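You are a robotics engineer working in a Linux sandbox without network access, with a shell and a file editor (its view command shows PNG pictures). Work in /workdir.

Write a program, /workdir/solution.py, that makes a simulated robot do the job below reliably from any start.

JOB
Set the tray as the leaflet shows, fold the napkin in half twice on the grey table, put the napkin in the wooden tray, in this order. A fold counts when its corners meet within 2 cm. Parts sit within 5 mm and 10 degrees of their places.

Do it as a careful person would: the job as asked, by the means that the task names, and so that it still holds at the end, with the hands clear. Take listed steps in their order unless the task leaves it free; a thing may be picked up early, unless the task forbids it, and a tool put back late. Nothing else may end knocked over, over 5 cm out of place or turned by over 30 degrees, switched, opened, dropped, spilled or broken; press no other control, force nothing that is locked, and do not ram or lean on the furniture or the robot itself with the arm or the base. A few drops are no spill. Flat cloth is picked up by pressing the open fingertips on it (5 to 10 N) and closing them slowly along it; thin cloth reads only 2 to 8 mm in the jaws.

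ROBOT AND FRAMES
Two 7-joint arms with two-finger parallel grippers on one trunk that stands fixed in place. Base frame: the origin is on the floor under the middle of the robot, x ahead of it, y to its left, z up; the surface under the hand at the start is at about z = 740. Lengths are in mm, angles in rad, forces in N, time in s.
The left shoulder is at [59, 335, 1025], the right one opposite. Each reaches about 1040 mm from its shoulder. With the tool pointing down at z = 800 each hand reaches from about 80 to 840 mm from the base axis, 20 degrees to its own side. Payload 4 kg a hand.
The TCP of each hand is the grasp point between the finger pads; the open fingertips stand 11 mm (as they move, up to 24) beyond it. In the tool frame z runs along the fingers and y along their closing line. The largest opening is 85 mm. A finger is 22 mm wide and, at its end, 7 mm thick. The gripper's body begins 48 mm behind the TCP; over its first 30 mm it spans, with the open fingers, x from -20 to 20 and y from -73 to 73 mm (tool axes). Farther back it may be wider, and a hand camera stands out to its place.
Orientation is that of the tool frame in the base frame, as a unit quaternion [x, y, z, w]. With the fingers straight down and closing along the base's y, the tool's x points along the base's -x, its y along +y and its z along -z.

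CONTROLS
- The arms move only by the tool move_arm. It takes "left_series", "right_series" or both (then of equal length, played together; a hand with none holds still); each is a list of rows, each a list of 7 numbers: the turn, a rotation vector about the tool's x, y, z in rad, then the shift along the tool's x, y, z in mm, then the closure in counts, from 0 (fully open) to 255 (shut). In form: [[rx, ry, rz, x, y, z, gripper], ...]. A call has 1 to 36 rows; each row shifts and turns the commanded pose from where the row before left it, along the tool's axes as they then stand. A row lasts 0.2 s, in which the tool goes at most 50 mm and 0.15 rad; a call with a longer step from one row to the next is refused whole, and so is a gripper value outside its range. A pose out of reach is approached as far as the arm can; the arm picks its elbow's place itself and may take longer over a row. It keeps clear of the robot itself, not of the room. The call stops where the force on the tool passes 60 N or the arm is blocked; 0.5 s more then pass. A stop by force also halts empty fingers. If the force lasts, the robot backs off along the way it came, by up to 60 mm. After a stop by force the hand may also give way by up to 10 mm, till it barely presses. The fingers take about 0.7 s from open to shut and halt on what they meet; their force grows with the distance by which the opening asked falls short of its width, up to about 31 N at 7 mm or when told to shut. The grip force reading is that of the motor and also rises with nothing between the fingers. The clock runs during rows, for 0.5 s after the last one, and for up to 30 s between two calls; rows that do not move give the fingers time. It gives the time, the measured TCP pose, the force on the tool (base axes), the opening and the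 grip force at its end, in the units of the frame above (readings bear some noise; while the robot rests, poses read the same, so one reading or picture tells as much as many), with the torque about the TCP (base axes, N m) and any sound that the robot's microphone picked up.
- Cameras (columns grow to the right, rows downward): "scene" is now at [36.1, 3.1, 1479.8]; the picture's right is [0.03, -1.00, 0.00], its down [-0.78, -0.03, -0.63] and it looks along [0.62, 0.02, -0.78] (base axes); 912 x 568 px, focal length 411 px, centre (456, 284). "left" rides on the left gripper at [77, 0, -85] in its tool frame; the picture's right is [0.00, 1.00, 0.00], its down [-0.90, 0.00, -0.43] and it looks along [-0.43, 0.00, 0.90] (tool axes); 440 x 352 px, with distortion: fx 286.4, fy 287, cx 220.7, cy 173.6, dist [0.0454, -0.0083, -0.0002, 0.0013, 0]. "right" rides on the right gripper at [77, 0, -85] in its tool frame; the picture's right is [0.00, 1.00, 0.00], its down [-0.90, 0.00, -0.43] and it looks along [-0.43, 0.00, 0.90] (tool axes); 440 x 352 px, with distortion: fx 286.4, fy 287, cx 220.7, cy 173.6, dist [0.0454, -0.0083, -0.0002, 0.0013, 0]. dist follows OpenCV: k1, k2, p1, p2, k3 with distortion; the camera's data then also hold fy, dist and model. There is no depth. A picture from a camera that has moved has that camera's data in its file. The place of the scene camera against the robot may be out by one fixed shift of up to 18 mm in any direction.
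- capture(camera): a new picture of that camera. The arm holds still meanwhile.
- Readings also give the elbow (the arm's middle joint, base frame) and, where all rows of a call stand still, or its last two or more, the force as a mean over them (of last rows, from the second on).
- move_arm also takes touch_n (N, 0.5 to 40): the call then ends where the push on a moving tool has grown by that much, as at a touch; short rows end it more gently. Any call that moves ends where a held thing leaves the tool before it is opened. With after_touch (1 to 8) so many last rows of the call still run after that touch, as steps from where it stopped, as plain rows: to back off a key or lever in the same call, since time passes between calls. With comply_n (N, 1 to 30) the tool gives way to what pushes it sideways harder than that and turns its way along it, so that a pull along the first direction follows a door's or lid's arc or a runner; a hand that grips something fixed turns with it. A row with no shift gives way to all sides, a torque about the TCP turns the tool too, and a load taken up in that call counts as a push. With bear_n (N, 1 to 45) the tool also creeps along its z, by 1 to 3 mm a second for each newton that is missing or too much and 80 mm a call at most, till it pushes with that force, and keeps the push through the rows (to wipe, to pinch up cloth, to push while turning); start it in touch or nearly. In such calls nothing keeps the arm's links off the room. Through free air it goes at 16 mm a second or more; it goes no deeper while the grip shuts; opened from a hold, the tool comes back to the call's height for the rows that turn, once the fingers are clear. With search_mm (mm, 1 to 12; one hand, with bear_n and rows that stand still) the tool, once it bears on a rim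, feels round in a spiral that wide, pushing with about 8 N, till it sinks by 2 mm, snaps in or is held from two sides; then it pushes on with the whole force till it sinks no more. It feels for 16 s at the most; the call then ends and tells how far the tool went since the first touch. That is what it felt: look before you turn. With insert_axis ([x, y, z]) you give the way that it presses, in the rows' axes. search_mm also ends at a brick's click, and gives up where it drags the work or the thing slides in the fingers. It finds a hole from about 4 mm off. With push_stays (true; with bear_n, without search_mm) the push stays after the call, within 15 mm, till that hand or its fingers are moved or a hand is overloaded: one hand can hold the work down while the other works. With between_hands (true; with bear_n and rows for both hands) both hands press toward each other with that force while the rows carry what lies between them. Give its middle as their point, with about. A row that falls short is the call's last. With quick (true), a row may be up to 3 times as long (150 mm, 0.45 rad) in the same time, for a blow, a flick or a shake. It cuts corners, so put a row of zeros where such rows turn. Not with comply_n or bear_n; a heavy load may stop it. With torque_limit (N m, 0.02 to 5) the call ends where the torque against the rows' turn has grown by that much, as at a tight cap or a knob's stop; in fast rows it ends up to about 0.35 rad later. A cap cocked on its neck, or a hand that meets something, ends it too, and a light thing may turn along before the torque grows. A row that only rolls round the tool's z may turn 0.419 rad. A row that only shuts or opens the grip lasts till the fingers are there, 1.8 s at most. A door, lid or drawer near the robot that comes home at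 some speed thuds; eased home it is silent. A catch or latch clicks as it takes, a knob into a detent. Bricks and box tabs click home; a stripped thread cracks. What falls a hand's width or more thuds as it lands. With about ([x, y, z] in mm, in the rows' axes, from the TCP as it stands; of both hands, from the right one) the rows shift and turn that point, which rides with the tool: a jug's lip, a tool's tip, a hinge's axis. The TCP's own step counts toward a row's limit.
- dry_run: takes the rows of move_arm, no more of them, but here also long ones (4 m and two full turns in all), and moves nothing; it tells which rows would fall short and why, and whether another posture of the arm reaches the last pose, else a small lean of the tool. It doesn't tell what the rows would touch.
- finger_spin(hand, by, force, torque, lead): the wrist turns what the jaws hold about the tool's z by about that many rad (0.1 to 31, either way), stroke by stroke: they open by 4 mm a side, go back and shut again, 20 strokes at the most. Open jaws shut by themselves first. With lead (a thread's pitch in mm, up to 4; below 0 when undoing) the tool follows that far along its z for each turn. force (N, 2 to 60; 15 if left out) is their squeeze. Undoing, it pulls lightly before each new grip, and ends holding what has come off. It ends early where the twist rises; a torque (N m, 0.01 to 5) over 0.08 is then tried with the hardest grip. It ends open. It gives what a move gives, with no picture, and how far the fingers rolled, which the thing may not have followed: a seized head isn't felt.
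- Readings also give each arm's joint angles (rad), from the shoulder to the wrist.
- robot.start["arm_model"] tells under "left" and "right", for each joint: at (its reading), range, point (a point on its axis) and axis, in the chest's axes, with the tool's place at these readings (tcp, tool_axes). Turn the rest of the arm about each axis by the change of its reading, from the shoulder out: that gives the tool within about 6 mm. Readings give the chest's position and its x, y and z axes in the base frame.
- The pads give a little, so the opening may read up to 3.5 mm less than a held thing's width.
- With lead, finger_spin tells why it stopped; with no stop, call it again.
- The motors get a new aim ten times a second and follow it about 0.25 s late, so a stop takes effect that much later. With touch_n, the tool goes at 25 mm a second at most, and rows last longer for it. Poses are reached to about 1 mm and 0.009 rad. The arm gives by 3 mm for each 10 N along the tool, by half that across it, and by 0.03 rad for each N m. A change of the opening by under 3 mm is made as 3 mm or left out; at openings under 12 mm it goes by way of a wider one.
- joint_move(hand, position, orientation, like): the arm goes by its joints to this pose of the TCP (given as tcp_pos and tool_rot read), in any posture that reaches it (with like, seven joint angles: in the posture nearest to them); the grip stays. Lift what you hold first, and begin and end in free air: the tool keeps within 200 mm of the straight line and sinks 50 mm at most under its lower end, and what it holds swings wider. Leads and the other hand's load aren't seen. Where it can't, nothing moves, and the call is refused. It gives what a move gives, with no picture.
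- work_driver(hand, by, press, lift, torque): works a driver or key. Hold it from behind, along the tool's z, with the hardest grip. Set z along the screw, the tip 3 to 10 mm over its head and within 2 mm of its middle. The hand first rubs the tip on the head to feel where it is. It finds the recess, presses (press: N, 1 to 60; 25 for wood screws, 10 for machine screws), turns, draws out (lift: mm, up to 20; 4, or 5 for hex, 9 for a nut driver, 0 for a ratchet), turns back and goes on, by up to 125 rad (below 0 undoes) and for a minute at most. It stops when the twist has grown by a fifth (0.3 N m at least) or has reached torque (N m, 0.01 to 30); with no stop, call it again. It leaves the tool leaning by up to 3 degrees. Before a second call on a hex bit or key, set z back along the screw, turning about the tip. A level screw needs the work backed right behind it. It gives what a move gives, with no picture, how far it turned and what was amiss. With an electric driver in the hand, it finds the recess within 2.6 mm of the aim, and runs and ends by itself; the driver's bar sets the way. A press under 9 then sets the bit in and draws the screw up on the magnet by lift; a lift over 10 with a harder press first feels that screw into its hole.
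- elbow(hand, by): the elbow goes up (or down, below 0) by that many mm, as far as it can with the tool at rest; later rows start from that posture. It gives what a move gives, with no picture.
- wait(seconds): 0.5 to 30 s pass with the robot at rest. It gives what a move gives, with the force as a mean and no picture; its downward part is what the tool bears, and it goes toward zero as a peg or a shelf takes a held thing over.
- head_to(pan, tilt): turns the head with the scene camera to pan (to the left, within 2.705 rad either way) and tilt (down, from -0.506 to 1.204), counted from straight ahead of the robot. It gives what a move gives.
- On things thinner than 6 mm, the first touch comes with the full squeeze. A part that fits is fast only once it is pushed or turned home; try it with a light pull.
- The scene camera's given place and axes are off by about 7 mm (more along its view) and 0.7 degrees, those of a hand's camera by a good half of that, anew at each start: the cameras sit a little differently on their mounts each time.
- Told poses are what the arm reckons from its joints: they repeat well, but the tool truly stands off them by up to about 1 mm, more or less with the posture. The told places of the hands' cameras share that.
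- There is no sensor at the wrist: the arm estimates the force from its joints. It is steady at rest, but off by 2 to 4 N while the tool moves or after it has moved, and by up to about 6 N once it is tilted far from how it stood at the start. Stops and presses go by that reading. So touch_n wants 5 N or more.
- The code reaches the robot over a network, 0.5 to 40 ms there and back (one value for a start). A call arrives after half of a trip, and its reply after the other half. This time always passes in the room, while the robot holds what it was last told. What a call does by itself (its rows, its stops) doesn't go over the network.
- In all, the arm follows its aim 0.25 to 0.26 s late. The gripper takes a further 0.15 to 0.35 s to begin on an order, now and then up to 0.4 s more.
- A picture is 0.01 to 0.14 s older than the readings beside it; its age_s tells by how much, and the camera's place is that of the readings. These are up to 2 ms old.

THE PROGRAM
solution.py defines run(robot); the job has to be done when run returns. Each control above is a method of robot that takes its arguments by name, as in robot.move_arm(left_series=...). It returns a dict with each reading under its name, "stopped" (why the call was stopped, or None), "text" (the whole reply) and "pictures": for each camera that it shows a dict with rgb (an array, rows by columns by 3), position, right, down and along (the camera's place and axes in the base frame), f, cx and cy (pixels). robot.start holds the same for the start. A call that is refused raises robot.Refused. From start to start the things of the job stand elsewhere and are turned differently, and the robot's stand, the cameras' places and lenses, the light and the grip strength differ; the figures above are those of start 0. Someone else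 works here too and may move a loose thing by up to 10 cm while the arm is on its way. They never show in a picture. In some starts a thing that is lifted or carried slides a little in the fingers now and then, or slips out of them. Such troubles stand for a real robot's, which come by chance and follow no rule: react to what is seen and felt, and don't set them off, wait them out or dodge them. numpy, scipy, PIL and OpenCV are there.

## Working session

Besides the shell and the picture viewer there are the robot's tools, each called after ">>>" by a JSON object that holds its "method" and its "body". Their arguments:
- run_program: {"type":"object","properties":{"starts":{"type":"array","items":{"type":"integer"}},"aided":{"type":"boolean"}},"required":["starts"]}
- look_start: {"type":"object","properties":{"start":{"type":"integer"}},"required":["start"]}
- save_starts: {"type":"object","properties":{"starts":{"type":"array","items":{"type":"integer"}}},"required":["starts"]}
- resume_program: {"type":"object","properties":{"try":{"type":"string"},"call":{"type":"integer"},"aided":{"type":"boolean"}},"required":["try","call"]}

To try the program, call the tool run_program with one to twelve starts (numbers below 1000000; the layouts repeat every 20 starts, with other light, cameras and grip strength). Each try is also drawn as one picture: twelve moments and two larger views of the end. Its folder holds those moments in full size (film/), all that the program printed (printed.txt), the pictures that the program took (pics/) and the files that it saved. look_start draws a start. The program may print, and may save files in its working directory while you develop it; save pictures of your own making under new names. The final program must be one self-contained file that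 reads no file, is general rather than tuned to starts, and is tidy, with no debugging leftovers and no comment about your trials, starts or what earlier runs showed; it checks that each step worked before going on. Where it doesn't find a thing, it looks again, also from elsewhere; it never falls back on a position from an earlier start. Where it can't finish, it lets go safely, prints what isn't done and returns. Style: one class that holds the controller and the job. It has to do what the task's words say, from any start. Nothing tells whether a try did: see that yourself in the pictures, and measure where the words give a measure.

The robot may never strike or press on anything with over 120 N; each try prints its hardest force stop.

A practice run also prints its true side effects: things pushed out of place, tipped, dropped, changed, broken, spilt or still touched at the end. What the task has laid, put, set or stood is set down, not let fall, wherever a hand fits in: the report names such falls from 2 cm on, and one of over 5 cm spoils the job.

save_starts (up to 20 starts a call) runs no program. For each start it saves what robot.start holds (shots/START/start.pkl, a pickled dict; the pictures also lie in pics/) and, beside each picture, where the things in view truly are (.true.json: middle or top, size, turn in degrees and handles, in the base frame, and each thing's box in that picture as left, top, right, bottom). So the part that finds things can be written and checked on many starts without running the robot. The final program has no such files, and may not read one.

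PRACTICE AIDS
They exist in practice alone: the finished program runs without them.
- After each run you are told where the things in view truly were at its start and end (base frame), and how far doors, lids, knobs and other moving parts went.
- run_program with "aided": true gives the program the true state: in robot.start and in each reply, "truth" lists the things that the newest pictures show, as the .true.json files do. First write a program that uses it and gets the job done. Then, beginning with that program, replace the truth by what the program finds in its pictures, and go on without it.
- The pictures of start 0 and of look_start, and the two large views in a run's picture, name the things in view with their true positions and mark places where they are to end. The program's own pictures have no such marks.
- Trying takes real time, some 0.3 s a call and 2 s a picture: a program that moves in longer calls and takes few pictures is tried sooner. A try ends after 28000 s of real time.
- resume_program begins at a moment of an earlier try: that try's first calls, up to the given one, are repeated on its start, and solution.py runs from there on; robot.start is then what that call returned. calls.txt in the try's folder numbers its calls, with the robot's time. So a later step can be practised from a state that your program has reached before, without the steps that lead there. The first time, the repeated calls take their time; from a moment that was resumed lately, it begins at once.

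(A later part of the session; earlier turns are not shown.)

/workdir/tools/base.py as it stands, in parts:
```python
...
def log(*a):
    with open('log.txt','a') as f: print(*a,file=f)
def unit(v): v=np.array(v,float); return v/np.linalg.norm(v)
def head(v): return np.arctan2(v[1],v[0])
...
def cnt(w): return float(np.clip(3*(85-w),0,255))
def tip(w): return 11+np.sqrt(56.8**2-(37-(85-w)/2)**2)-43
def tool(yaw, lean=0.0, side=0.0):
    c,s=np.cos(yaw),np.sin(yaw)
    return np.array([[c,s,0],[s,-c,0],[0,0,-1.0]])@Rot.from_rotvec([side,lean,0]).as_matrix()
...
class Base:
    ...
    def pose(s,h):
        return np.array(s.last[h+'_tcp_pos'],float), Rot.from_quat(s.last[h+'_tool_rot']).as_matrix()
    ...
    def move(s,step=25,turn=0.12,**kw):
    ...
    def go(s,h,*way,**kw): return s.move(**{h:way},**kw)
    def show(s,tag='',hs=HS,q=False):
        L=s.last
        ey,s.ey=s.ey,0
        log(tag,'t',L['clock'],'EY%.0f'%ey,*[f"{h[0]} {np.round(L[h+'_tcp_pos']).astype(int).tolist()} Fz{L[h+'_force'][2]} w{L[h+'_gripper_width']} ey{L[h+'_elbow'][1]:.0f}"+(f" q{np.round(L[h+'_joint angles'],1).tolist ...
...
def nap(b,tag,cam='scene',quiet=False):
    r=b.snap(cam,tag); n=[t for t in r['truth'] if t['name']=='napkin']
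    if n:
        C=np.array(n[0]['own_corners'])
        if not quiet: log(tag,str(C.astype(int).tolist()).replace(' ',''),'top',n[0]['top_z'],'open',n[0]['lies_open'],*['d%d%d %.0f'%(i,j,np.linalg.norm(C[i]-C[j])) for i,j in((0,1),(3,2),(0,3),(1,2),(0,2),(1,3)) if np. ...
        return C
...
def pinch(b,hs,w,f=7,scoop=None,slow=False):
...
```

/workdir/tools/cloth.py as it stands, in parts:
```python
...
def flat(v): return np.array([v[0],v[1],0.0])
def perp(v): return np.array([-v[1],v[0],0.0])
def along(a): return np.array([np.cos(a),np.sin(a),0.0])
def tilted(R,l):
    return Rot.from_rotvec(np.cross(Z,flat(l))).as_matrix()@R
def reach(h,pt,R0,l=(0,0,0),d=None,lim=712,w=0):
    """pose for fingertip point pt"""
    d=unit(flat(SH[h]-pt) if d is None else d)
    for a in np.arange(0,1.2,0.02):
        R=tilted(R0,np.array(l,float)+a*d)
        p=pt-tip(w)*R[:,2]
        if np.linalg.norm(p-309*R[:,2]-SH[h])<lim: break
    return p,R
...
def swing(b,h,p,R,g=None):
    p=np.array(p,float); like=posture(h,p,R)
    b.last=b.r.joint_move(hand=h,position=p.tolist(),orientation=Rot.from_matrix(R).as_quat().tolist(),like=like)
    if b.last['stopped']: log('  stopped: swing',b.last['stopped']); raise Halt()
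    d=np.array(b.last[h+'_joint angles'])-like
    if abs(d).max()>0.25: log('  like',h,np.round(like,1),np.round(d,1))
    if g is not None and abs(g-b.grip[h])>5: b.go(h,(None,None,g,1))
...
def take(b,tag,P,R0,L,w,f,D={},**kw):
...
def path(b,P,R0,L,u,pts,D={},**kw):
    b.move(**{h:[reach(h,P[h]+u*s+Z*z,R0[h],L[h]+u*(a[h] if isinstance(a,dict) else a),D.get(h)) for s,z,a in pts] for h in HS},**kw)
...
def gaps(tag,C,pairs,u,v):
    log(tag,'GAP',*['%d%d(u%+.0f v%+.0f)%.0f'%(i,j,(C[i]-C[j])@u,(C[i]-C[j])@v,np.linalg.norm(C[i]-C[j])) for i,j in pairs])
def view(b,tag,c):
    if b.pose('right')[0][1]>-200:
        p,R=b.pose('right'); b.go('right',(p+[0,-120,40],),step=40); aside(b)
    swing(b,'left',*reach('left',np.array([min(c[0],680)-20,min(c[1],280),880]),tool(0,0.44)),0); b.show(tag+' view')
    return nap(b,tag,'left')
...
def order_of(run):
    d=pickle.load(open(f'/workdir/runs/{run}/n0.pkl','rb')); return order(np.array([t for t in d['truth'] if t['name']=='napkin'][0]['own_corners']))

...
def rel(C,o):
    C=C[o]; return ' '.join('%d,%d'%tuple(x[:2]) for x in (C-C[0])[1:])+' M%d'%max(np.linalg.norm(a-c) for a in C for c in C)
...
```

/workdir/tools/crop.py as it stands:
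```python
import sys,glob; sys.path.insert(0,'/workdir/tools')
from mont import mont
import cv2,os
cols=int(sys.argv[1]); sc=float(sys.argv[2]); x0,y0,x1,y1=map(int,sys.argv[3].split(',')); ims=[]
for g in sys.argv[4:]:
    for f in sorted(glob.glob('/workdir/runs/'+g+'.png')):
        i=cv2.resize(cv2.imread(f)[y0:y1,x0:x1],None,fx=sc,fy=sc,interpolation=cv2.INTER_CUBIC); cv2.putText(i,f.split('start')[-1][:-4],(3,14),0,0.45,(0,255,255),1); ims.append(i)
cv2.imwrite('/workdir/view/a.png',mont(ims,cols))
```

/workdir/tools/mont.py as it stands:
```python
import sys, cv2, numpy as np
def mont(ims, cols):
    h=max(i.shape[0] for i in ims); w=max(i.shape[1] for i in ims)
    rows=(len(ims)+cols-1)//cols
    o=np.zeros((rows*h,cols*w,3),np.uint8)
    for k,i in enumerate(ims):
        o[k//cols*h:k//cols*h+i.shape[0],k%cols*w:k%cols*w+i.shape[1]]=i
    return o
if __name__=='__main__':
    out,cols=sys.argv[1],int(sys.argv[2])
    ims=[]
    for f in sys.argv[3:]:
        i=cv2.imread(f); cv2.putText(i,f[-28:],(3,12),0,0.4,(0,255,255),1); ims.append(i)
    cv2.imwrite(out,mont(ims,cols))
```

View /workdir/view/a.png

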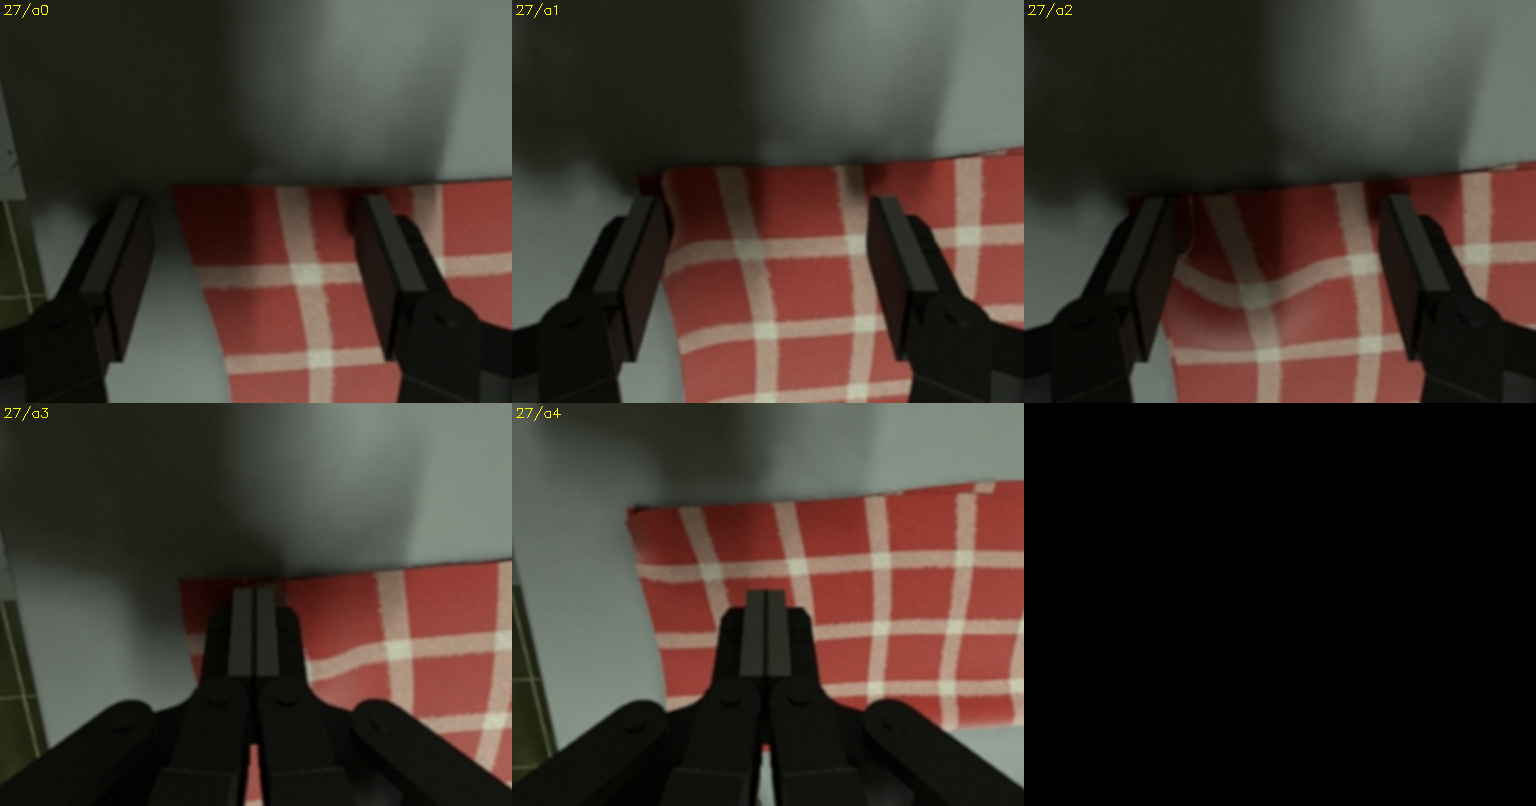

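```bash
cd /workdir; sed -n 10,20p runs/013_start27/calls.txt; cat > tools/jay.py <<'E'
def edge_pose(E,R,w,n):
    y=R[:,1]*np.sign(R[:,1]@n); return E-tip(w)*R[:,2]-y*w/2,R
def flip(b,G,tag,w=60,ln=0.09,push=5,rise=((3,8),(11,16),(17,23),(24,30)),down=((24,15),(26,4)),pics=True):
    """G: hand -> (point on the edge, outward, camera side)"""
    R={h:tilted(tool(head(c)),n*ln) for h,(E,n,c) in G.items()}; n={h:G[h][1] for h in G}; E={h:flat(G[h][0])+n[h]*6+Z*TZ for h in G}
    snap=lambda i:[b.snap(h,tag+h[0]+str(i)) for h in G] if pics else 0
    for h in G: swing(b,h,edge_pose(E[h]+Z*90,R[h],w,n[h])[0],R[h])
    b.move(**{h:[(*edge_pose(E[h]+Z*30,R[h],w,n[h]),cnt(w)),edge_pose(E[h]+Z*5,R[h],w,n[h]),(None,None,None,1)] for h in G})
    b.move(**{h:[(None,None,None,4)] for h in G},bear_n=4); p={h:b.pose(h)[0] for h in G}
    at=lambda h,s,z:p[h]-n[h]*(6+push+s)+Z*z
    b.move(**{h:[(at(h,-push,0),),(at(h,0,0),)]+[(at(h,*x),) for x in rise] for h in G}); snap(1)
    b.move(**{h:[(at(h,*x),) for x in down] for h in G}); snap(2)
    ws=np.linspace(w,13,int((w-13)/7)+1); way={}
    for h in G:
        q=lambda w1:edge_pose(at(h,*down[-1])+E[h]-edge_pose(E[h],R[h],w,n[h])[0],R[h],w1,n[h])
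        way[h]=[x for w0,w1 in zip(ws,ws[1:]) for x in ((None,None,cnt(w1),1),q(w1))]+[(None,None,255,1),(None,None,None,1)]
    b.move(**way); snap(3)
    return {h:(flat(b.pose(h)[0]-G[h][0]),b.pose(h)[1],b.pose(h)[0][2]) for h in G}
def inhand(b,h,c,n):
    p,R=b.pose(h); d=R.T@(c-p); return '%s w%.1f x%+.0f y%+.0f depth%.0f'%(h[0],b.last[h+'_gripper_width'],d[0],d[1],tip(0)-d[2])
E
cat > tools/mk.sh <<'E'
#!/bin/bash
cat /workdir/tools/base.py /workdir/tools/cloth.py /workdir/tools/jay.py $1 > /workdir/solution.py
E
cat > exp/j.py <<'E'
def main(b):
    C=nap(b,'s','left'); o=order_of('013_start27'); K=C[o]; u=unit(flat(K[1]+K[2]-K[0]-K[3])); v=perp(u)
    d=unit(-u-v)
    G={'left':(K[3]-v*9,-u,v),'right':(K[0],d,perp(d))}
    g=flip(b,G,'a')
    b.move(**{h:[(b.pose(h)[0]+Z*70,)] for h in G},step=15); b.snap('right','ar4'); C=nap(b,'al4','left'); K=C[o]
    log(inhand(b,'left',K[3],0),inhand(b,'right',K[0],0))
E
tools/mk.sh exp/j.py
```

```text
10 33.0 s move_arm
11 33.9 s move_arm
12 35.2 s move_arm
13 36.5 s move_arm
14 38.2 s joint_move
15 38.3 s capture
16 40.1 s move_arm
17 43.0 s move_arm
18 45.5 s move_arm
19 47.5 s move_arm
20 55.2 s move_arm
```

>>> {"method": "resume_program", "body": {"try": "013_start27", "call": 14, "aided": true}}

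```text
start 27: the program ran to its end; ended at 63 s after 18 calls; force stops 0; side effects: none; picture: runs/022_start27/film.png
truly, at the start (base frame, mm): breakfast tray middle [738.0, -137.0, 751.0], turned -88.0 degrees; egg cup middle [564.0, -81.0, 758.0], turned 61.0 degrees; boiled egg middle [480.0, 39.0, 772.0], turned 93.0 degrees; egg cup middle [471.0, -121.0, 758.0], turned 69.0 degrees; boiled egg middle [484.0, -35.0, 772.0], turned 93.0 degrees; egg spoon middle [493.0, -193.0, 748.0], turned -94.0 degrees; egg spoon middle [516.0, -247.0, 748.0], turned -89.0 degrees; salt pot middle [565.0, -369.0, 768.0], turned -133.0 degrees; pepper pot middle [497.0, -316.0, 768.0], turned 82.0 degrees; mustard pot middle [500.0, -376.0, 757.0], turned -2.0 degrees; mustard lid middle [459.0, 127.0, 754.0], turned -15.0 degrees; napkin middle [716.0, 256.0, 740.0], its own corners [[586.0, 436.0, 741.0], [538.0, 137.0, 741.0], [838.0, 84.0, 741.0], [885.0, 382.0, 741.0]], 100% lying open; grey table top [747.0, 34.0, 740.0], turned 90.0 degrees; wooden tray top [736.0, -57.0, 748.0], turned -88.0 degrees; pulp holder middle [482.0, 2.0, 749.0], turned 93.0 degrees
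truly, at the end (base frame, mm): boiled egg middle [480.0, 39.0, 772.0], turned 93.0 degrees; boiled egg middle [484.0, -35.0, 772.0], turned 93.0 degrees; napkin middle [597.0, 240.0, 740.0], its own corners [[434.0, 388.0, 741.0], [450.0, 89.0, 745.0], [752.0, 96.0, 741.0], [736.0, 399.0, 741.0]], 100% lying open; pulp holder middle [482.0, 2.0, 749.0], turned 93.0 degrees
```

```bash
cd /workdir; cat runs/022_start27/log.txt; python3 tools/crop.py 4 1.3 80,120,360,352 '022*/al?' '022*/ar?'
```

```text
s [[432,387,741],[448,87,741],[752,96,741],[736,399,741]] top 742.0 open 1.0
al4 [[434,388,741],[450,89,745],[752,96,741],[736,399,741]] top 745.0 open 1.0
l w0.0 x+9 y-43 depth-70 r w0.0 x-0 y+42 depth-65
real 32
```

View /workdir/view/a.png

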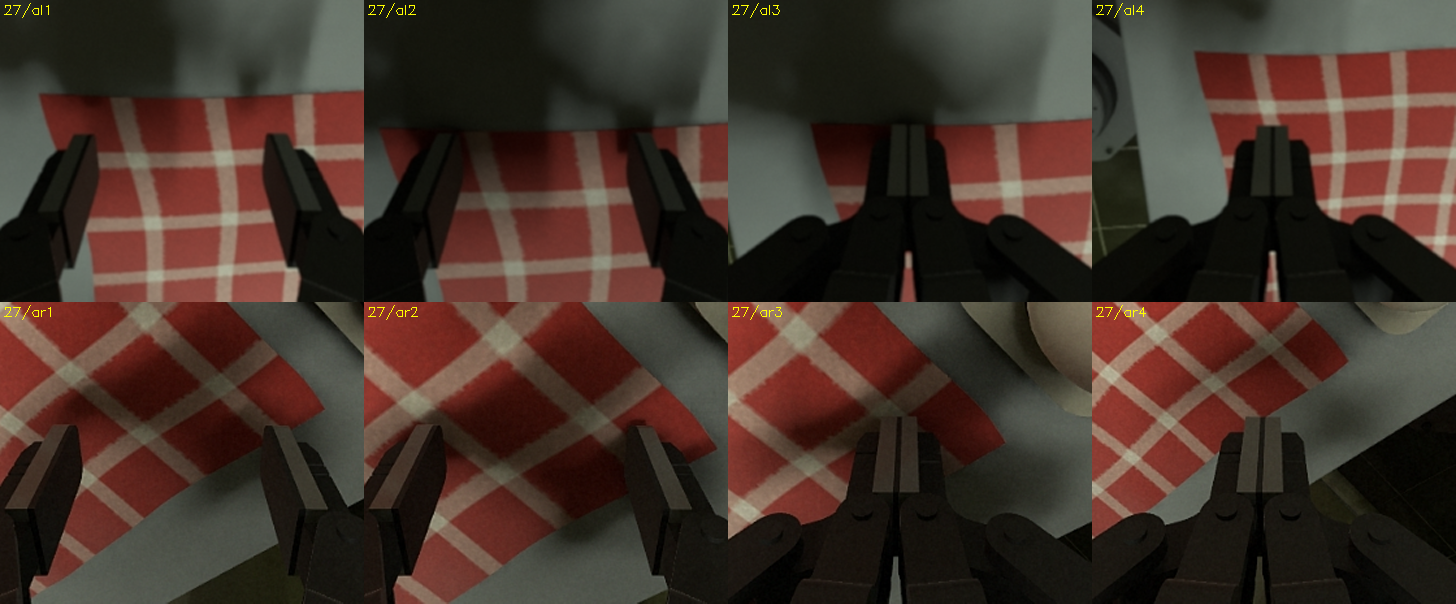

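```bash
cd /workdir; cat > exp/j.py <<'E'
def main(b):
    C=nap(b,'s','left'); o=order_of('013_start27'); K=C[o]; u=unit(flat(K[1]+K[2]-K[0]-K[3])); v=perp(u)
    d=unit(-u-v)
    G={'left':(K[3]-v*9,-u,v),'right':(K[0],d,perp(d))}; w=60; ln=0.06; tag='a'
    R={h:tilted(tool(head(c)),n*ln) for h,(E,n,c) in G.items()}; n={h:G[h][1] for h in G}; E={h:flat(G[h][0])+n[h]*6+Z*TZ for h in G}
    for h in G: swing(b,h,edge_pose(E[h]+Z*90,R[h],w,n[h])[0],R[h])
    b.move(**{h:[(*edge_pose(E[h]+Z*30,R[h],w,n[h]),cnt(w)),edge_pose(E[h]+Z*5,R[h],w,n[h]),(None,None,None,1)] for h in G})
    b.move(**{h:[(None,None,None,4)] for h in G},bear_n=4); p={h:b.pose(h)[0] for h in G}
    at=lambda h,s,z:p[h]-n[h]*(6+s)+Z*z
    for i,way in enumerate([[(0,0),(5,0),(9,4)],[(14,9)],[(20,15)],[(27,22)],[(35,29)]]):
        b.move(**{h:[(at(h,*x),) for x in way] for h in G}); s=''
        for h,j in(('left',3),('right',0)):
            c=nap(b,'a'+h[0]+str(i),h,quiet=True)[o][j]-K[j]; f=b.pose(h)[0]-p[h]; s+=' %s finger %.1f,%.1f corner %.0f,%.0f lat %.0f'%(h[0],-f@n[h]-6,f[2],-c@n[h],c[2]+1,c@G[h][2])
        log(s)
E
tools/mk.sh exp/j.py
```

```text
(no output)
```

>>> {"method": "resume_program", "body": {"try": "013_start27", "call": 14, "aided": true}}

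```text
start 27: the program ran to its end; ended at 58 s after 21 calls; force stops 0; side effects: none; picture: runs/023_start27/film.png
truly, at the start (base frame, mm): breakfast tray middle [738.0, -137.0, 751.0], turned -88.0 degrees; egg cup middle [564.0, -81.0, 758.0], turned 61.0 degrees; boiled egg middle [480.0, 39.0, 772.0], turned 93.0 degrees; egg cup middle [471.0, -121.0, 758.0], turned 69.0 degrees; boiled egg middle [484.0, -35.0, 772.0], turned 93.0 degrees; egg spoon middle [493.0, -193.0, 748.0], turned -94.0 degrees; egg spoon middle [516.0, -247.0, 748.0], turned -89.0 degrees; salt pot middle [565.0, -369.0, 768.0], turned -133.0 degrees; pepper pot middle [497.0, -316.0, 768.0], turned 82.0 degrees; mustard pot middle [500.0, -376.0, 757.0], turned -2.0 degrees; mustard lid middle [459.0, 127.0, 754.0], turned -15.0 degrees; napkin middle [716.0, 256.0, 740.0], its own corners [[586.0, 436.0, 741.0], [538.0, 137.0, 741.0], [838.0, 84.0, 741.0], [885.0, 382.0, 741.0]], 100% lying open; grey table top [747.0, 34.0, 740.0], turned 90.0 degrees; wooden tray top [736.0, -57.0, 748.0], turned -88.0 degrees; pulp holder middle [482.0, 2.0, 749.0], turned 93.0 degrees
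truly, at the end (base frame, mm): boiled egg middle [480.0, 39.0, 772.0], turned 93.0 degrees; napkin middle [598.0, 240.0, 740.0], its own corners [[436.0, 388.0, 741.0], [450.0, 89.0, 745.0], [752.0, 96.0, 741.0], [736.0, 399.0, 741.0]], 100% lying open; pulp holder middle [482.0, 2.0, 749.0], turned 93.0 degrees
```

```bash
cd /workdir; cat runs/023_start27/log.txt; python3 tools/crop.py 5 1.1 80,140,360,352 '023*/al?' '023*/ar?'
```

```text
s [[432,387,741],[448,87,741],[752,96,741],[736,399,741]] top 742.0 open 1.0
 l finger 8.0,1.7 corner 8,2 lat 1 r finger 8.6,4.1 corner 10,5 lat 0
 l finger 14.3,9.6 corner 15,10 lat 0 r finger 14.1,8.1 corner 16,9 lat 1
 l finger 20.0,15.2 corner 20,15 lat 1 r finger 19.5,15.5 corner 21,17 lat 1
 l finger 27.0,22.2 corner 4,1 lat 1 r finger 26.9,21.6 corner 28,23 lat 1
 l finger 34.9,29.3 corner 4,1 lat 1 r finger 34.9,28.9 corner 4,6 lat 1
real 35
```

View /workdir/view/a.png

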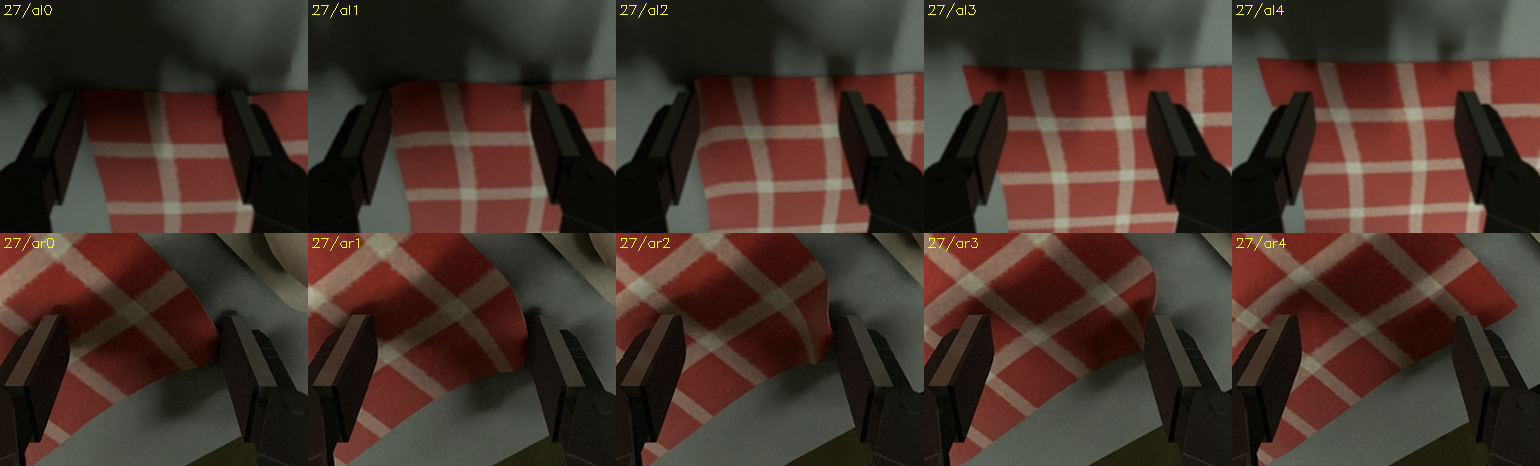

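```bash
cd /workdir; cat >> tools/jay.py <<'E'
def corners(b):
    n=[t for t in b.last.get('truth',[]) if t['name']=='napkin']
    return np.array(n[0]['own_corners'],float) if n else None
def scan(b,o,spec,ways,w=60,ln=0.06):
    """spec: hand -> (corner index, function of corners giving (point, outward, camera side))"""
    for k,way in enumerate(ways):
        K=(nap(b,'s','left',quiet=True) if k==0 else corners(b))[o]; G={h:spec[h][1](K) for h in spec}
        R={h:tilted(tool(head(c)),n*ln) for h,(E,n,c) in G.items()}; n={h:G[h][1] for h in G}; E={h:flat(G[h][0])+n[h]*6+Z*TZ for h in G}
        if k==0:
            for h in G: swing(b,h,edge_pose(E[h]+Z*90,R[h],w,n[h])[0],R[h])
        b.move(**{h:[(*edge_pose(E[h]+Z*30,R[h],w,n[h]),cnt(w)),edge_pose(E[h]+Z*4,R[h],w,n[h]),(None,None,None,1)] for h in G})
        b.move(**{h:[(None,None,None,4)] for h in G},bear_n=3); z0={h:b.pose(h)[0][2] for h in G}
        p={h:flat(edge_pose(E[h],R[h],w,n[h])[0])+Z*z0[h] for h in G}
        at=lambda h,s,z:p[h]-n[h]*(6+s)+Z*z; s={h:'' for h in G}
        for seg in way:
            b.move(**{h:[(at(h,*x),) for x in seg] for h in G}); C=corners(b)[o]
            for h in G:
                j=spec[h][0]; c=C[j]-K[j]; f=b.pose(h)[0]-p[h]; s[h]+=' (%.1f,%.1f)>%.0f,%.0f'%(-f@n[h]-6,f[2],-c@n[h],C[j][2]-TZ)
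                if len(np.atleast_1d(spec[h][2:])): j=spec[h][2]; c=C[j]-K[spec[h][0]]; s[h]+='|%.0f,%.0f'%(-c@n[h],C[j][2]-TZ)
        for h in G: log(k,h[0],s[h]); b.snap(h,'a%s%d'%(h[0],k))
        b.move(**{h:[(at(h,-12,12),),(at(h,-12,35),)] for h in G})
E
cat > exp/j.py <<'E'
def main(b):
    o=order_of('013_start27'); u=along(0.04); v=perp(u); d=unit(-u-v)
    spec={'left':(3,lambda K:(K[3]-v*9,-u,v)),'right':(0,lambda K:(K[0],d,perp(d)))}
    ways=[[[(0,0),(a,0)],[(a,h)],[(a+3,h+4),(a+8,h+9)],[(20,27)],[(20,12)]] for a,h in((2,6),(2,10),(3,10),(4,10),(4,14),(6,14))]
    scan(b,o,spec,ways)
E
tools/mk.sh exp/j.py
```

```text
(no output)
```

>>> {"method": "resume_program", "body": {"try": "013_start27", "call": 14, "aided": true}}

```text
start 27: the program ran to its end; ended at 100 s after 64 calls; force stops 0; side effects: none; picture: runs/024_start27/film.png
truly, at the start (base frame, mm): breakfast tray middle [738.0, -137.0, 751.0], turned -88.0 degrees; egg cup middle [564.0, -81.0, 758.0], turned 61.0 degrees; boiled egg middle [480.0, 39.0, 772.0], turned 93.0 degrees; egg cup middle [471.0, -121.0, 758.0], turned 69.0 degrees; boiled egg middle [484.0, -35.0, 772.0], turned 93.0 degrees; egg spoon middle [493.0, -193.0, 748.0], turned -94.0 degrees; egg spoon middle [516.0, -247.0, 748.0], turned -89.0 degrees; salt pot middle [565.0, -369.0, 768.0], turned -133.0 degrees; pepper pot middle [497.0, -316.0, 768.0], turned 82.0 degrees; mustard pot middle [500.0, -376.0, 757.0], turned -2.0 degrees; mustard lid middle [459.0, 127.0, 754.0], turned -15.0 degrees; napkin middle [716.0, 256.0, 740.0], its own corners [[586.0, 436.0, 741.0], [538.0, 137.0, 741.0], [838.0, 84.0, 741.0], [885.0, 382.0, 741.0]], 100% lying open; grey table top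 [747.0, 34.0, 740.0], turned 90.0 degrees; wooden tray top [736.0, -57.0, 748.0], turned -88.0 degrees; pulp holder middle [482.0, 2.0, 749.0], turned 93.0 degrees
truly, at the end (base frame, mm): boiled egg middle [480.0, 39.0, 772.0], turned 93.0 degrees; napkin middle [598.0, 240.0, 740.0], its own corners [[435.0, 388.0, 741.0], [451.0, 89.0, 742.0], [752.0, 96.0, 741.0], [736.0, 399.0, 741.0]], 100% lying open; pulp holder middle [482.0, 2.0, 749.0], turned 93.0 degrees
```

```bash
cd /workdir; sort -k2,2 -s runs/024_start27/log.txt
```

```text
real 116
0 l  (1.3,0.2)>1,1 (2.6,5.6)>1,1 (10.2,15.2)>1,1 (19.7,26.8)>1,1 (20.1,11.2)>1,1
1 l  (1.1,0.1)>1,1 (2.9,9.8)>0,1 (10.3,18.7)>0,1 (19.9,26.8)>0,1 (20.0,11.6)>0,1
2 l  (1.8,-0.5)>1,1 (4.0,8.9)>1,1 (11.3,19.7)>1,1 (19.5,26.5)>1,1 (20.2,11.6)>1,1
3 l  (3.7,0.2)>0,1 (4.3,10.5)>0,1 (11.6,18.2)>0,1 (20.2,27.4)>0,1 (20.5,11.9)>0,1
4 l  (4.2,0.1)>3,0 (3.7,13.6)>0,1 (12.4,23.3)>0,1 (20.1,27.0)>0,1 (19.7,12.0)>0,1
5 l  (4.3,-0.1)>4,0 (7.1,12.1)>7,12 (14.2,23.3)>1,1 (19.5,27.0)>1,1 (20.4,12.2)>1,1
0 r  (1.9,-0.3)>1,1 (2.3,6.3)>1,1 (9.7,14.9)>1,1 (19.8,26.3)>1,1 (20.5,12.9)>1,1
1 r  (1.1,-0.1)>1,1 (3.4,9.1)>1,1 (9.6,19.1)>1,1 (20.2,27.2)>1,1 (20.0,12.8)>1,1
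2 r  (2.9,-0.1)>3,1 (2.9,10.0)>1,1 (11.1,18.6)>1,1 (19.2,27.1)>1,1 (21.2,11.7)>1,1
3 r  (3.2,-0.4)>4,1 (4.2,9.2)>5,10 (12.1,18.7)>12,20 (20.0,27.5)>-1,2 (20.4,12.0)>-1,2
4 r  (3.4,-0.1)>4,2 (4.3,13.0)>1,2 (12.4,23.4)>1,2 (19.6,26.7)>1,2 (20.5,13.0)>1,2
5 r  (5.7,-0.2)>6,2 (6.4,12.7)>7,15 (13.9,22.9)>0,2 (19.9,27.5)>0,2 (19.9,12.2)>0,2
```

```bash
cd /workdir; cat > exp/j.py <<'E'
def main(b):
    o=order_of('013_start27'); u=along(0.04); v=perp(u); d=unit(-u-v)
    spec={'left':(3,lambda K:(K[3]-v*9,-u,v)),'right':(0,lambda K:(K[0],d,perp(d)))}
    def cyc(s,a,t,z=0): return [[(s,0),(s+a,0),(s+a+4,4),(s+a+8,9),(s+t,14)],[(s+t,7),(s+t,z)]]
    ways=[cyc(0,a,t)+cyc(t,2,t2) for a,t,t2 in((5,17,16),(5,21,17),(7,20,15),(8,24,17))]
    scan(b,o,spec,ways)
E
tools/mk.sh exp/j.py
```

```text
(no output)
```

>>> {"method": "resume_program", "body": {"try": "013_start27", "call": 14, "aided": true}}

```text
start 27: the program ran to its end; ended at 87 s after 40 calls; force stops 0; side effects: none; picture: runs/025_start27/film.png
truly, at the start (base frame, mm): breakfast tray middle [738.0, -137.0, 751.0], turned -88.0 degrees; egg cup middle [564.0, -81.0, 758.0], turned 61.0 degrees; boiled egg middle [480.0, 39.0, 772.0], turned 93.0 degrees; egg cup middle [471.0, -121.0, 758.0], turned 69.0 degrees; boiled egg middle [484.0, -35.0, 772.0], turned 93.0 degrees; egg spoon middle [493.0, -193.0, 748.0], turned -94.0 degrees; egg spoon middle [516.0, -247.0, 748.0], turned -89.0 degrees; salt pot middle [565.0, -369.0, 768.0], turned -133.0 degrees; pepper pot middle [497.0, -316.0, 768.0], turned 82.0 degrees; mustard pot middle [500.0, -376.0, 757.0], turned -2.0 degrees; mustard lid middle [459.0, 127.0, 754.0], turned -15.0 degrees; napkin middle [716.0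, 256.0, 740.0], its own corners [[586.0, 436.0, 741.0], [538.0, 137.0, 741.0], [838.0, 84.0, 741.0], [885.0, 382.0, 741.0]], 100% lying open; grey table top [747.0, 34.0, 740.0], turned 90.0 degrees; wooden tray top [736.0, -57.0, 748.0], turned -88.0 degrees; pulp holder middle [482.0, 2.0, 749.0], turned 93.0 degrees
truly, at the end (base frame, mm): boiled egg middle [480.0, 39.0, 772.0], turned 93.0 degrees; napkin middle [581.0, 230.0, 741.0], its own corners [[432.0, 372.0, 752.0], [485.0, 125.0, 751.0], [738.0, 90.0, 741.0], [712.0, 392.0, 741.0]], 100% lying open; pulp holder middle [482.0, 2.0, 749.0], turned 93.0 degrees
```

```bash
cd /workdir; sort -k2,2 -s runs/025_start27/log.txt;  python3 tools/crop.py 4 1.3 80,140,360,352 '025*/al?' '025*/ar?'
```

```text
real 137
0 l  (16.9,14.2)>2,1 (17.1,1.3)>2,0 (32.9,13.1)>3,1 (33.6,0.9)>3,1
1 l  (20.0,13.6)>22,13 (21.2,1.2)>28,2 (37.8,12.6)>22,13 (38.5,1.2)>23,12
2 l  (19.8,11.8)>26,11 (20.3,1.4)>25,1 (34.6,12.7)>40,10 (35.5,2.0)>35,1
3 l  (24.5,13.8)>45,16 (24.0,0.0)>47,14 (40.4,13.1)>65,15 (40.8,0.2)>62,19
0 r  (17.1,13.6)>18,15 (16.7,-0.1)>18,0 (32.8,13.6)>33,14 (33.4,0.1)>34,6
1 r  (20.0,11.5)>21,14 (21.6,1.3)>30,10 (37.7,12.8)>40,17 (38.3,1.6)>44,8
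2 r  (19.7,12.8)>38,2 (20.6,1.6)>40,11 (34.3,12.4)>54,5 (35.7,1.7)>52,11
3 r  (23.7,12.2)>5,10 (24.8,0.8)>5,10 (40.7,14.5)>5,10 (40.9,-0.3)>6,10
```

View /workdir/view/a.png

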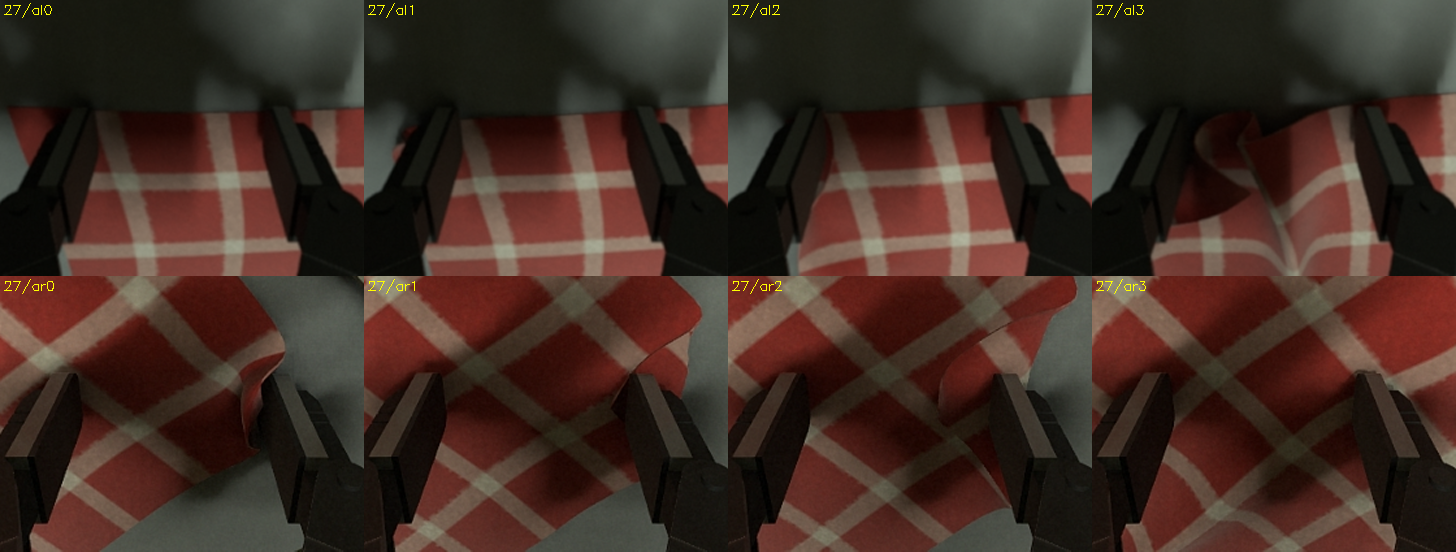

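```bash
cd /workdir; cat > tools/edge.py <<'E'
X=np.array([1.0,0,0]); Y=np.array([0,1.0,0])
def corners(b):
    n=[t for t in b.last.get('truth',[]) if t['name']=='napkin']
    return np.array(n[0]['own_corners'],float) if n else None
def edge_pose(E,R,w,n):
    y=R[:,1]*np.sign(R[:,1]@n); return E-tip(w)*R[:,2]-y*w/2,R
def fold1b(b,C,o,front,y0,over=24,w=45,f=8,gam=0.0):
    K=C[o]; right=(K[0]+K[1])/2; left=(K[3]+K[2])/2; u=unit(flat(left-right)); v=-perp(u)
    P={'right':flat(right)+u*15+v*4+TZ*Z,'left':flat(left)-u*15+v*4+TZ*Z}; D={'right':-u,'left':-u}
    R0={'right':tool(head(u)),'left':tool(head(-u))}; L={'right':-u*0.2,'left':np.zeros(3)}
    take(b,'f1',P,R0,L,w,f,D=D); H=152-w/2; span=np.linalg.norm(P['left']-P['right'])+4
    path(b,P,R0,L,v,[(0,30,0),(0,H+25,dict(left=0.2,right=0))],D,step=15)
    u=along(np.pi/2-gam); v=-perp(u); a=np.array([front,y0+13,TZ]); P={'right':a,'left':a+u*span}; D={'right':-u,'left':-u}
    R0={'right':tool(head(u)),'left':tool(head(-u))}; L={'right':-u*0.2,'left':np.zeros(3)}; r=H-over; A=lambda x:dict(left=0.35,right=x)
    path(b,P,R0,L,v,[(-12,H+25,A(0))],D,step=18); b.show('f1 up'); b.snap('scene','f1up')
    path(b,P,R0,L,v,[(-12,r+8,A(0))]+[(-10+(r+10)*np.sin(t),8+r*np.cos(t),A(0.25*t/1.57)) for t in np.linspace(0.3,1.57,5)],D,step=12); b.show('f1 down')
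    b.move(**{h:[(None,None,cnt(30),1)] for h in HS})
    path(b,P,R0,L,v,[(r+20,50,A(0.25)),(r+20,90,A(0.1))],D,step=20)
    C1=view(b,'f1end',a+u*130+v*40); gaps('f1',C1[o],((0,1),(3,2)),u,v); log('over',front-C1[o][:,0])
    return C1
def clamp(b,c,front,tag,th=0.9,yaw=0.2,w=64,depth=26,out=15):
    """right hand takes the overhanging corner c by its faces"""
    h='right'; d=along(np.pi/2-yaw); R=tilted(tool(head(perp(d))),-d*th); n=-Z
    E=np.array([front-out,c[1],TZ])+d*depth; at=lambda s,z,w1=w:edge_pose(E+d*s+Z*z,R,w1,n)
    swing(b,h,at(-50,90)[0],R); b.go(h,(*at(-55,-5),cnt(w)),at(-55,-38),step=20); b.snap(h,tag+'0')
    b.go(h,at(-6,-38),step=12); b.snap(h,tag+'1')
    b.go(h,at(0,-2),step=8); b.snap(h,tag+'2')
    ws=[w,48,32,16]
    b.go(h,*[x for w1 in ws[1:] for x in (at(0,-2,w1),(None,None,cnt(w1),1))],(None,None,255,1)); b.snap(h,tag+'3'); b.show(tag+' shut',[h])
    p,R=b.pose(h); log('in hand',np.round((corners(b)-p)@R-[0,0,tip(0)]).tolist())
    return p+tip(0)*R[:,2],R
def fold2b(b,C,o,front,shift=45):
    K=C[o]; c=(K[0]+K[1])/2; e=(K[3]+K[2])/2; u=unit(flat(e-c)); v=-perp(u); c=flat(c)+TZ*Z; c[0]=front-np.linalg.norm([front-c[0],TZ-(K[0,2]+K[1,2])/2])
    h='left'; w=45; Pl=c+u*20+v*(151+6-w/2); Rl=tool(head(u)); p,R=reach(h,Pl+Z*7,Rl,u*0.15,w=w); swing(b,h,p+Z*130+v*30,R)
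    Pr,Rr=clamp(b,c,front,'k')
    b.go(h,(p+Z*30,None,cnt(w)),(p,),(None,None,None,1)); pinch(b,[h],w,8); b.show('f2 shut'); b.snap(h,'k4'); Pr=flat(Pr)+TZ*Z
    def way(pts,dx=0,dy=0,**kw):
        b.move(right=[(Pr+u*(s+dy)+v*(x+dx)+Z*z-tip(0)*Rr[:,2],Rr) for x,s,z in pts],left=[reach('left',Pl+u*(s+dy)+v*(x+dx)+Z*z,Rl,u*0.15) for x,s,z in pts],**kw)
    x=50; s0=shift
    way([(10,5,30),(x,40,110),(x,50,200),(x,s0-60,305)],step=18); b.snap('scene','s0'); b.show('hang'); log(corners(b)[o])
    way([(x,s0-50,278),(x,s0-5,245),(x,s0+75,170),(x,s0+135,125),(x,s0+85,112)],step=14); b.snap('scene','s1'); b.snap('right','s2')
    K=corners(b)[o]; t=(K[2]+K[3])/2-c; log('target',t@v,t@u); x=t@v; s0=t@u
    way([(x,s0+35,80),(x,s0+8,40),(x,s0,12)],step=12); b.snap('right','s3'); log(corners(b)[o]); b.show('down')
    p,R=b.pose('right'); E=p+tip(0)*R[:,2]
    b.move(right=[edge_pose(E,R,20,-Z),(None,None,cnt(20),1),edge_pose(E-u*40+Z*5,R,20,-Z),edge_pose(E-u*50+Z*60,R,20,-Z)],left=[(None,None,None,1)]*4,step=10)
    p,R=b.pose('left'); b.go('left',(None,None,cnt(30),1),(p+v*20+Z*45,),(p+v*20+Z*90,),step=15)
    C1=view(b,'f2end',c+u*(s0+75)+v*(x+60)); log('RES f2',rel(C1,o)); return C1
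E
cat > tools/mk.sh <<'E'
#!/bin/bash
cat /workdir/tools/base.py /workdir/tools/cloth.py /workdir/tools/edge.py $1 > /workdir/solution.py
E
cat > exp/j.py <<'E'
def main(b):
    o=order_of('013_start27'); C=nap(b,'s','left'); C=fold1b(b,C,o,402,100); fold2b(b,C,o,402)
E
tools/mk.sh exp/j.py
```

```text
(no output)
```

>>> {"method": "resume_program", "body": {"try": "013_start27", "call": 14, "aided": true}}

```text
start 27: the program ran to its end; ended at 159 s after 46 calls; force stops 0; side effects: none; picture: runs/026_start27/film.png
truly, at the start (base frame, mm): breakfast tray middle [738.0, -137.0, 751.0], turned -88.0 degrees; egg cup middle [564.0, -81.0, 758.0], turned 61.0 degrees; boiled egg middle [480.0, 39.0, 772.0], turned 93.0 degrees; egg cup middle [471.0, -121.0, 758.0], turned 69.0 degrees; boiled egg middle [484.0, -35.0, 772.0], turned 93.0 degrees; egg spoon middle [493.0, -193.0, 748.0], turned -94.0 degrees; egg spoon middle [516.0, -247.0, 748.0], turned -89.0 degrees; salt pot middle [565.0, -369.0, 768.0], turned -133.0 degrees; pepper pot middle [497.0, -316.0, 768.0], turned 82.0 degrees; mustard pot middle [500.0, -376.0, 757.0], turned -2.0 degrees; mustard lid middle [459.0, 127.0, 754.0], turned -15.0 degrees; napkin middle [716.0, 256.0, 740.0], its own corners [[586.0, 436.0, 741.0], [538.0, 137.0, 741.0], [838.0, 84.0, 741.0], [885.0, 382.0, 741.0]], 100% lying open; grey table top [747.0, 34.0, 740.0], turned 90.0 degrees; wooden tray top [736.0, -57.0, 748.0], turned -88.0 degrees; pulp holder middle [482.0, 2.0, 749.0], turned 93.0 degrees
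truly, at the end (base frame, mm): breakfast tray middle [738.0, -137.0, 751.0], turned -88.0 degrees; egg cup middle [564.0, -81.0, 758.0], turned 61.0 degrees; boiled egg middle [480.0, 39.0, 772.0], turned 93.0 degrees; egg cup middle [471.0, -121.0, 758.0], turned 69.0 degrees; boiled egg middle [484.0, -35.0, 772.0], turned 93.0 degrees; egg spoon middle [493.0, -193.0, 748.0], turned -94.0 degrees; egg spoon middle [516.0, -247.0, 748.0], turned -89.0 degrees; salt pot middle [565.0, -369.0, 768.0], turned -133.0 degrees; pepper pot middle [497.0, -316.0, 768.0], turned 82.0 degrees; mustard pot middle [500.0, -376.0, 757.0], turned -2.0 degrees; napkin middle [617.0, 204.0, 750.0], its own corners [[497.0, 119.0, 741.0], [576.0, 126.0, 741.0], [664.0, 201.0, 742.0], [616.0, 154.0, 743.0]], 32% lying open; grey table top [747.0, 34.0, 740.0], turned 90.0 degrees; pulp holder middle [482.0, 2.0, 749.0], turned 93.0 degrees
```

```bash
cd /workdir; cat runs/026_start27/log.txt;  python3 tools/crop.py 4 0.9 0,0,440,352 '026*/f1end' '026*/k?' '026*/s[23]' '026*/f2end'
```

```text
s [[432,387,741],[448,87,741],[752,96,741],[736,399,741]] top 742.0 open 1.0
f1 shut [0.0, 0.2] t 62.9 EY367 l [590, 378, 765] Fz8.0 w2.4 ey367 r [605, 107, 766] Fz7.8 w2.0 ey-124
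f1 up t 68.5 EY366 l [399, 388, 918] Fz-0.4 w2.4 ey365 r [390, 109, 918] Fz0.3 w2.0 ey-167
f1 down t 73.5 EY374 l [515, 389, 771] Fz1.0 w2.4 ey374 r [512, 108, 773] Fz2.0 w2.0 ey-132
f1end view t 93.9 EY373 l [412, 243, 902] Fz-3.8 w85.3 ey315 r [450, -250, 950] Fz-0.3 w30.0 ey-315
f1end [[399,398,741],[386,96,740],[412,84,741],[399,385,741]] top 754.0 open 0.53 d03 13 d12 29
f1 GAP 01(u+12 v-26)29 32(u+13 v-0)13
over [ 16. -10.   3.   3.]
k shut t 112.8 EY252 r [383, 98, 755] Fz-1.9 w1.5 ey-138
in hand [[45.0, 176.0, 210.0], [-2.0, 1.0, -22.0], [-30.0, -17.0, -23.0], [38.0, 171.0, 204.0]]
f2 shut t 121.0 EY235 l [527, 110, 767] Fz8.0 w2.8 ey233 r [384, 98, 755] Fz-2.4 w1.5 ey-139
  SHORT right [ 7. -4.  9.] []
hang t 125.8 EY251 l [582, 101, 1066] Fz-3.1 w2.8 ey251 r [441, 79, 1069] Fz0.2 w1.5 ey-293
[[ 448.   81. 1067.]
 [ 614.   59.  944.]
 [ 612.  131.  756.]
 [ 463.  109.  778.]]
target 155.54138126514908 47.5
[[549. 148. 766.]
 [659. 204. 742.]
 [614. 156. 745.]
 [496. 119. 741.]]
down t 135.8 EY310 l [688, 160, 777] Fz-0.7 w2.8 ey258 r [542, 146, 769] Fz1.4 w1.5 ey-192
  SHORT right [-10.   2.  -4.] []
f2end view t 156.1 EY282 l [584, 213, 902] Fz-0.9 w85.3 ey282 r [450, -250, 950] Fz-0.5 w20.4 ey-320
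f2end [[497,119,741],[576,126,741],[664,201,742],[616,154,743]] top 778.0 open 0.32 d32 67 d13 49
RES f2 88,75 40,28 -79,-7 M186
real 322
```

View /workdir/view/a.png

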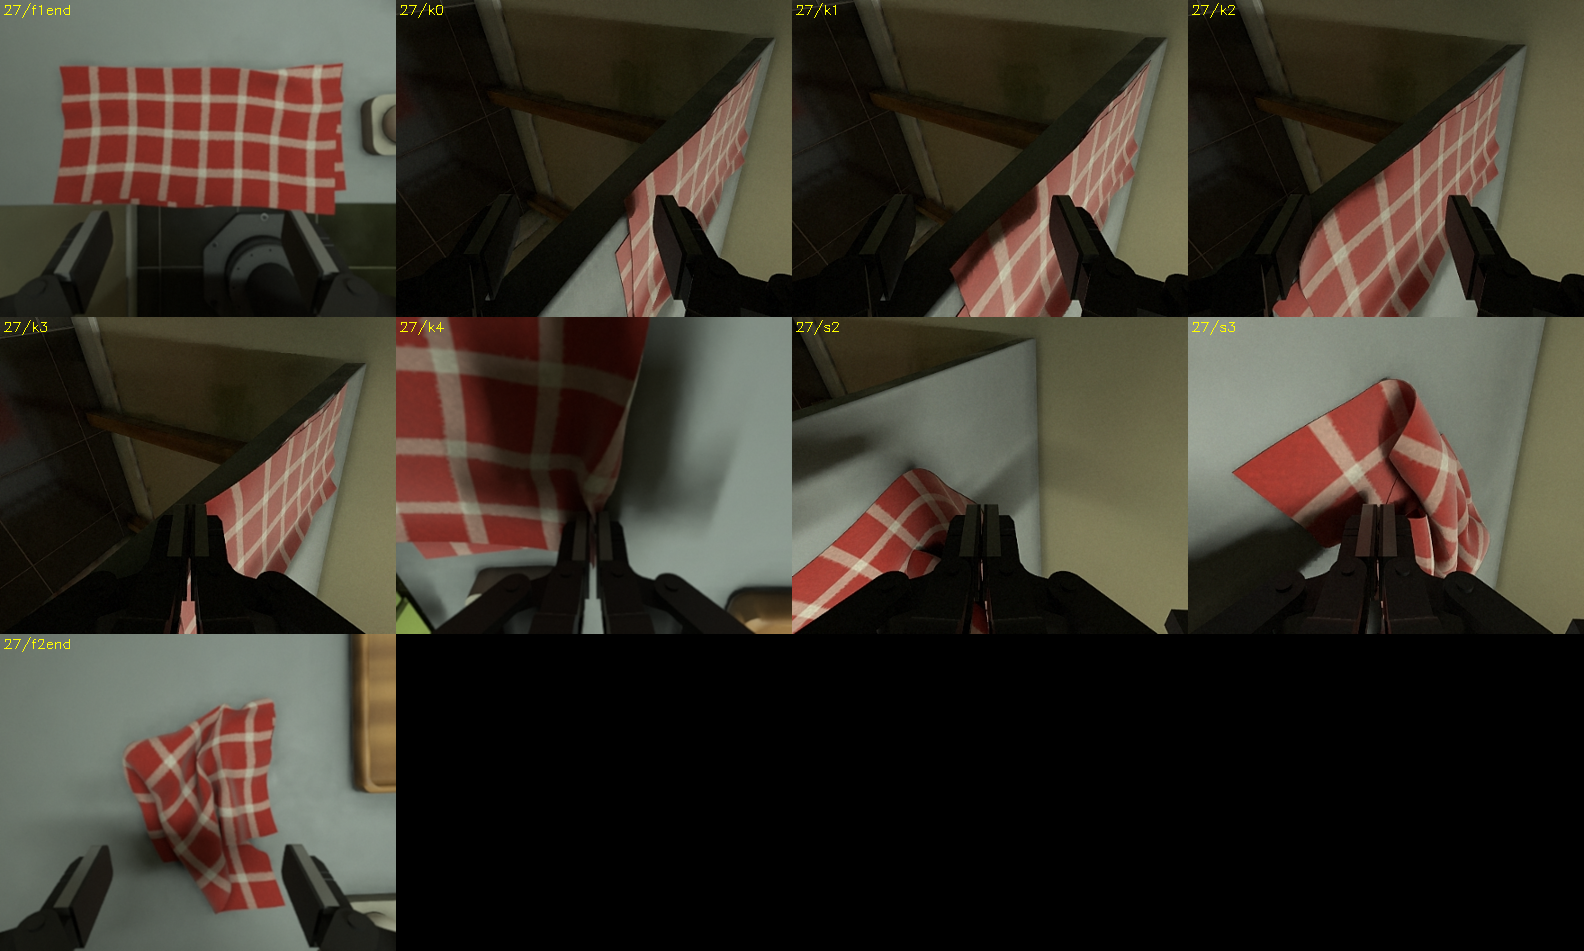

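```bash
cd /workdir; sed -i 's/flat(right)+u\*15+v\*4+/flat(right)+u*15+v*bias+/; s/flat(left)-u\*15+v\*4+/flat(left)-u*15+v*bias+/; s/over=24,w=45,f=8,gam=0.0/over=50,w=45,f=8,gam=0.0,bias=0/; s/L={.right.:-u\*0.2,.left.:np.zeros(3)}/L={"right":-u*0,"left":np.zeros(3)}/' tools/edge.py; grep -n 'L={' tools/edge.py | cut -c1-150; tools/mk.sh exp/j.py
```

```text
10:    R0={'right':tool(head(u)),'left':tool(head(-u))}; L={"right":-u*0,"left":np.zeros(3)}
14:    R0={'right':tool(head(u)),'left':tool(head(-u))}; L={"right":-u*0,"left":np.zeros(3)}; r=H-over; A=lambda x:dict(left=0.35,right=x)
```

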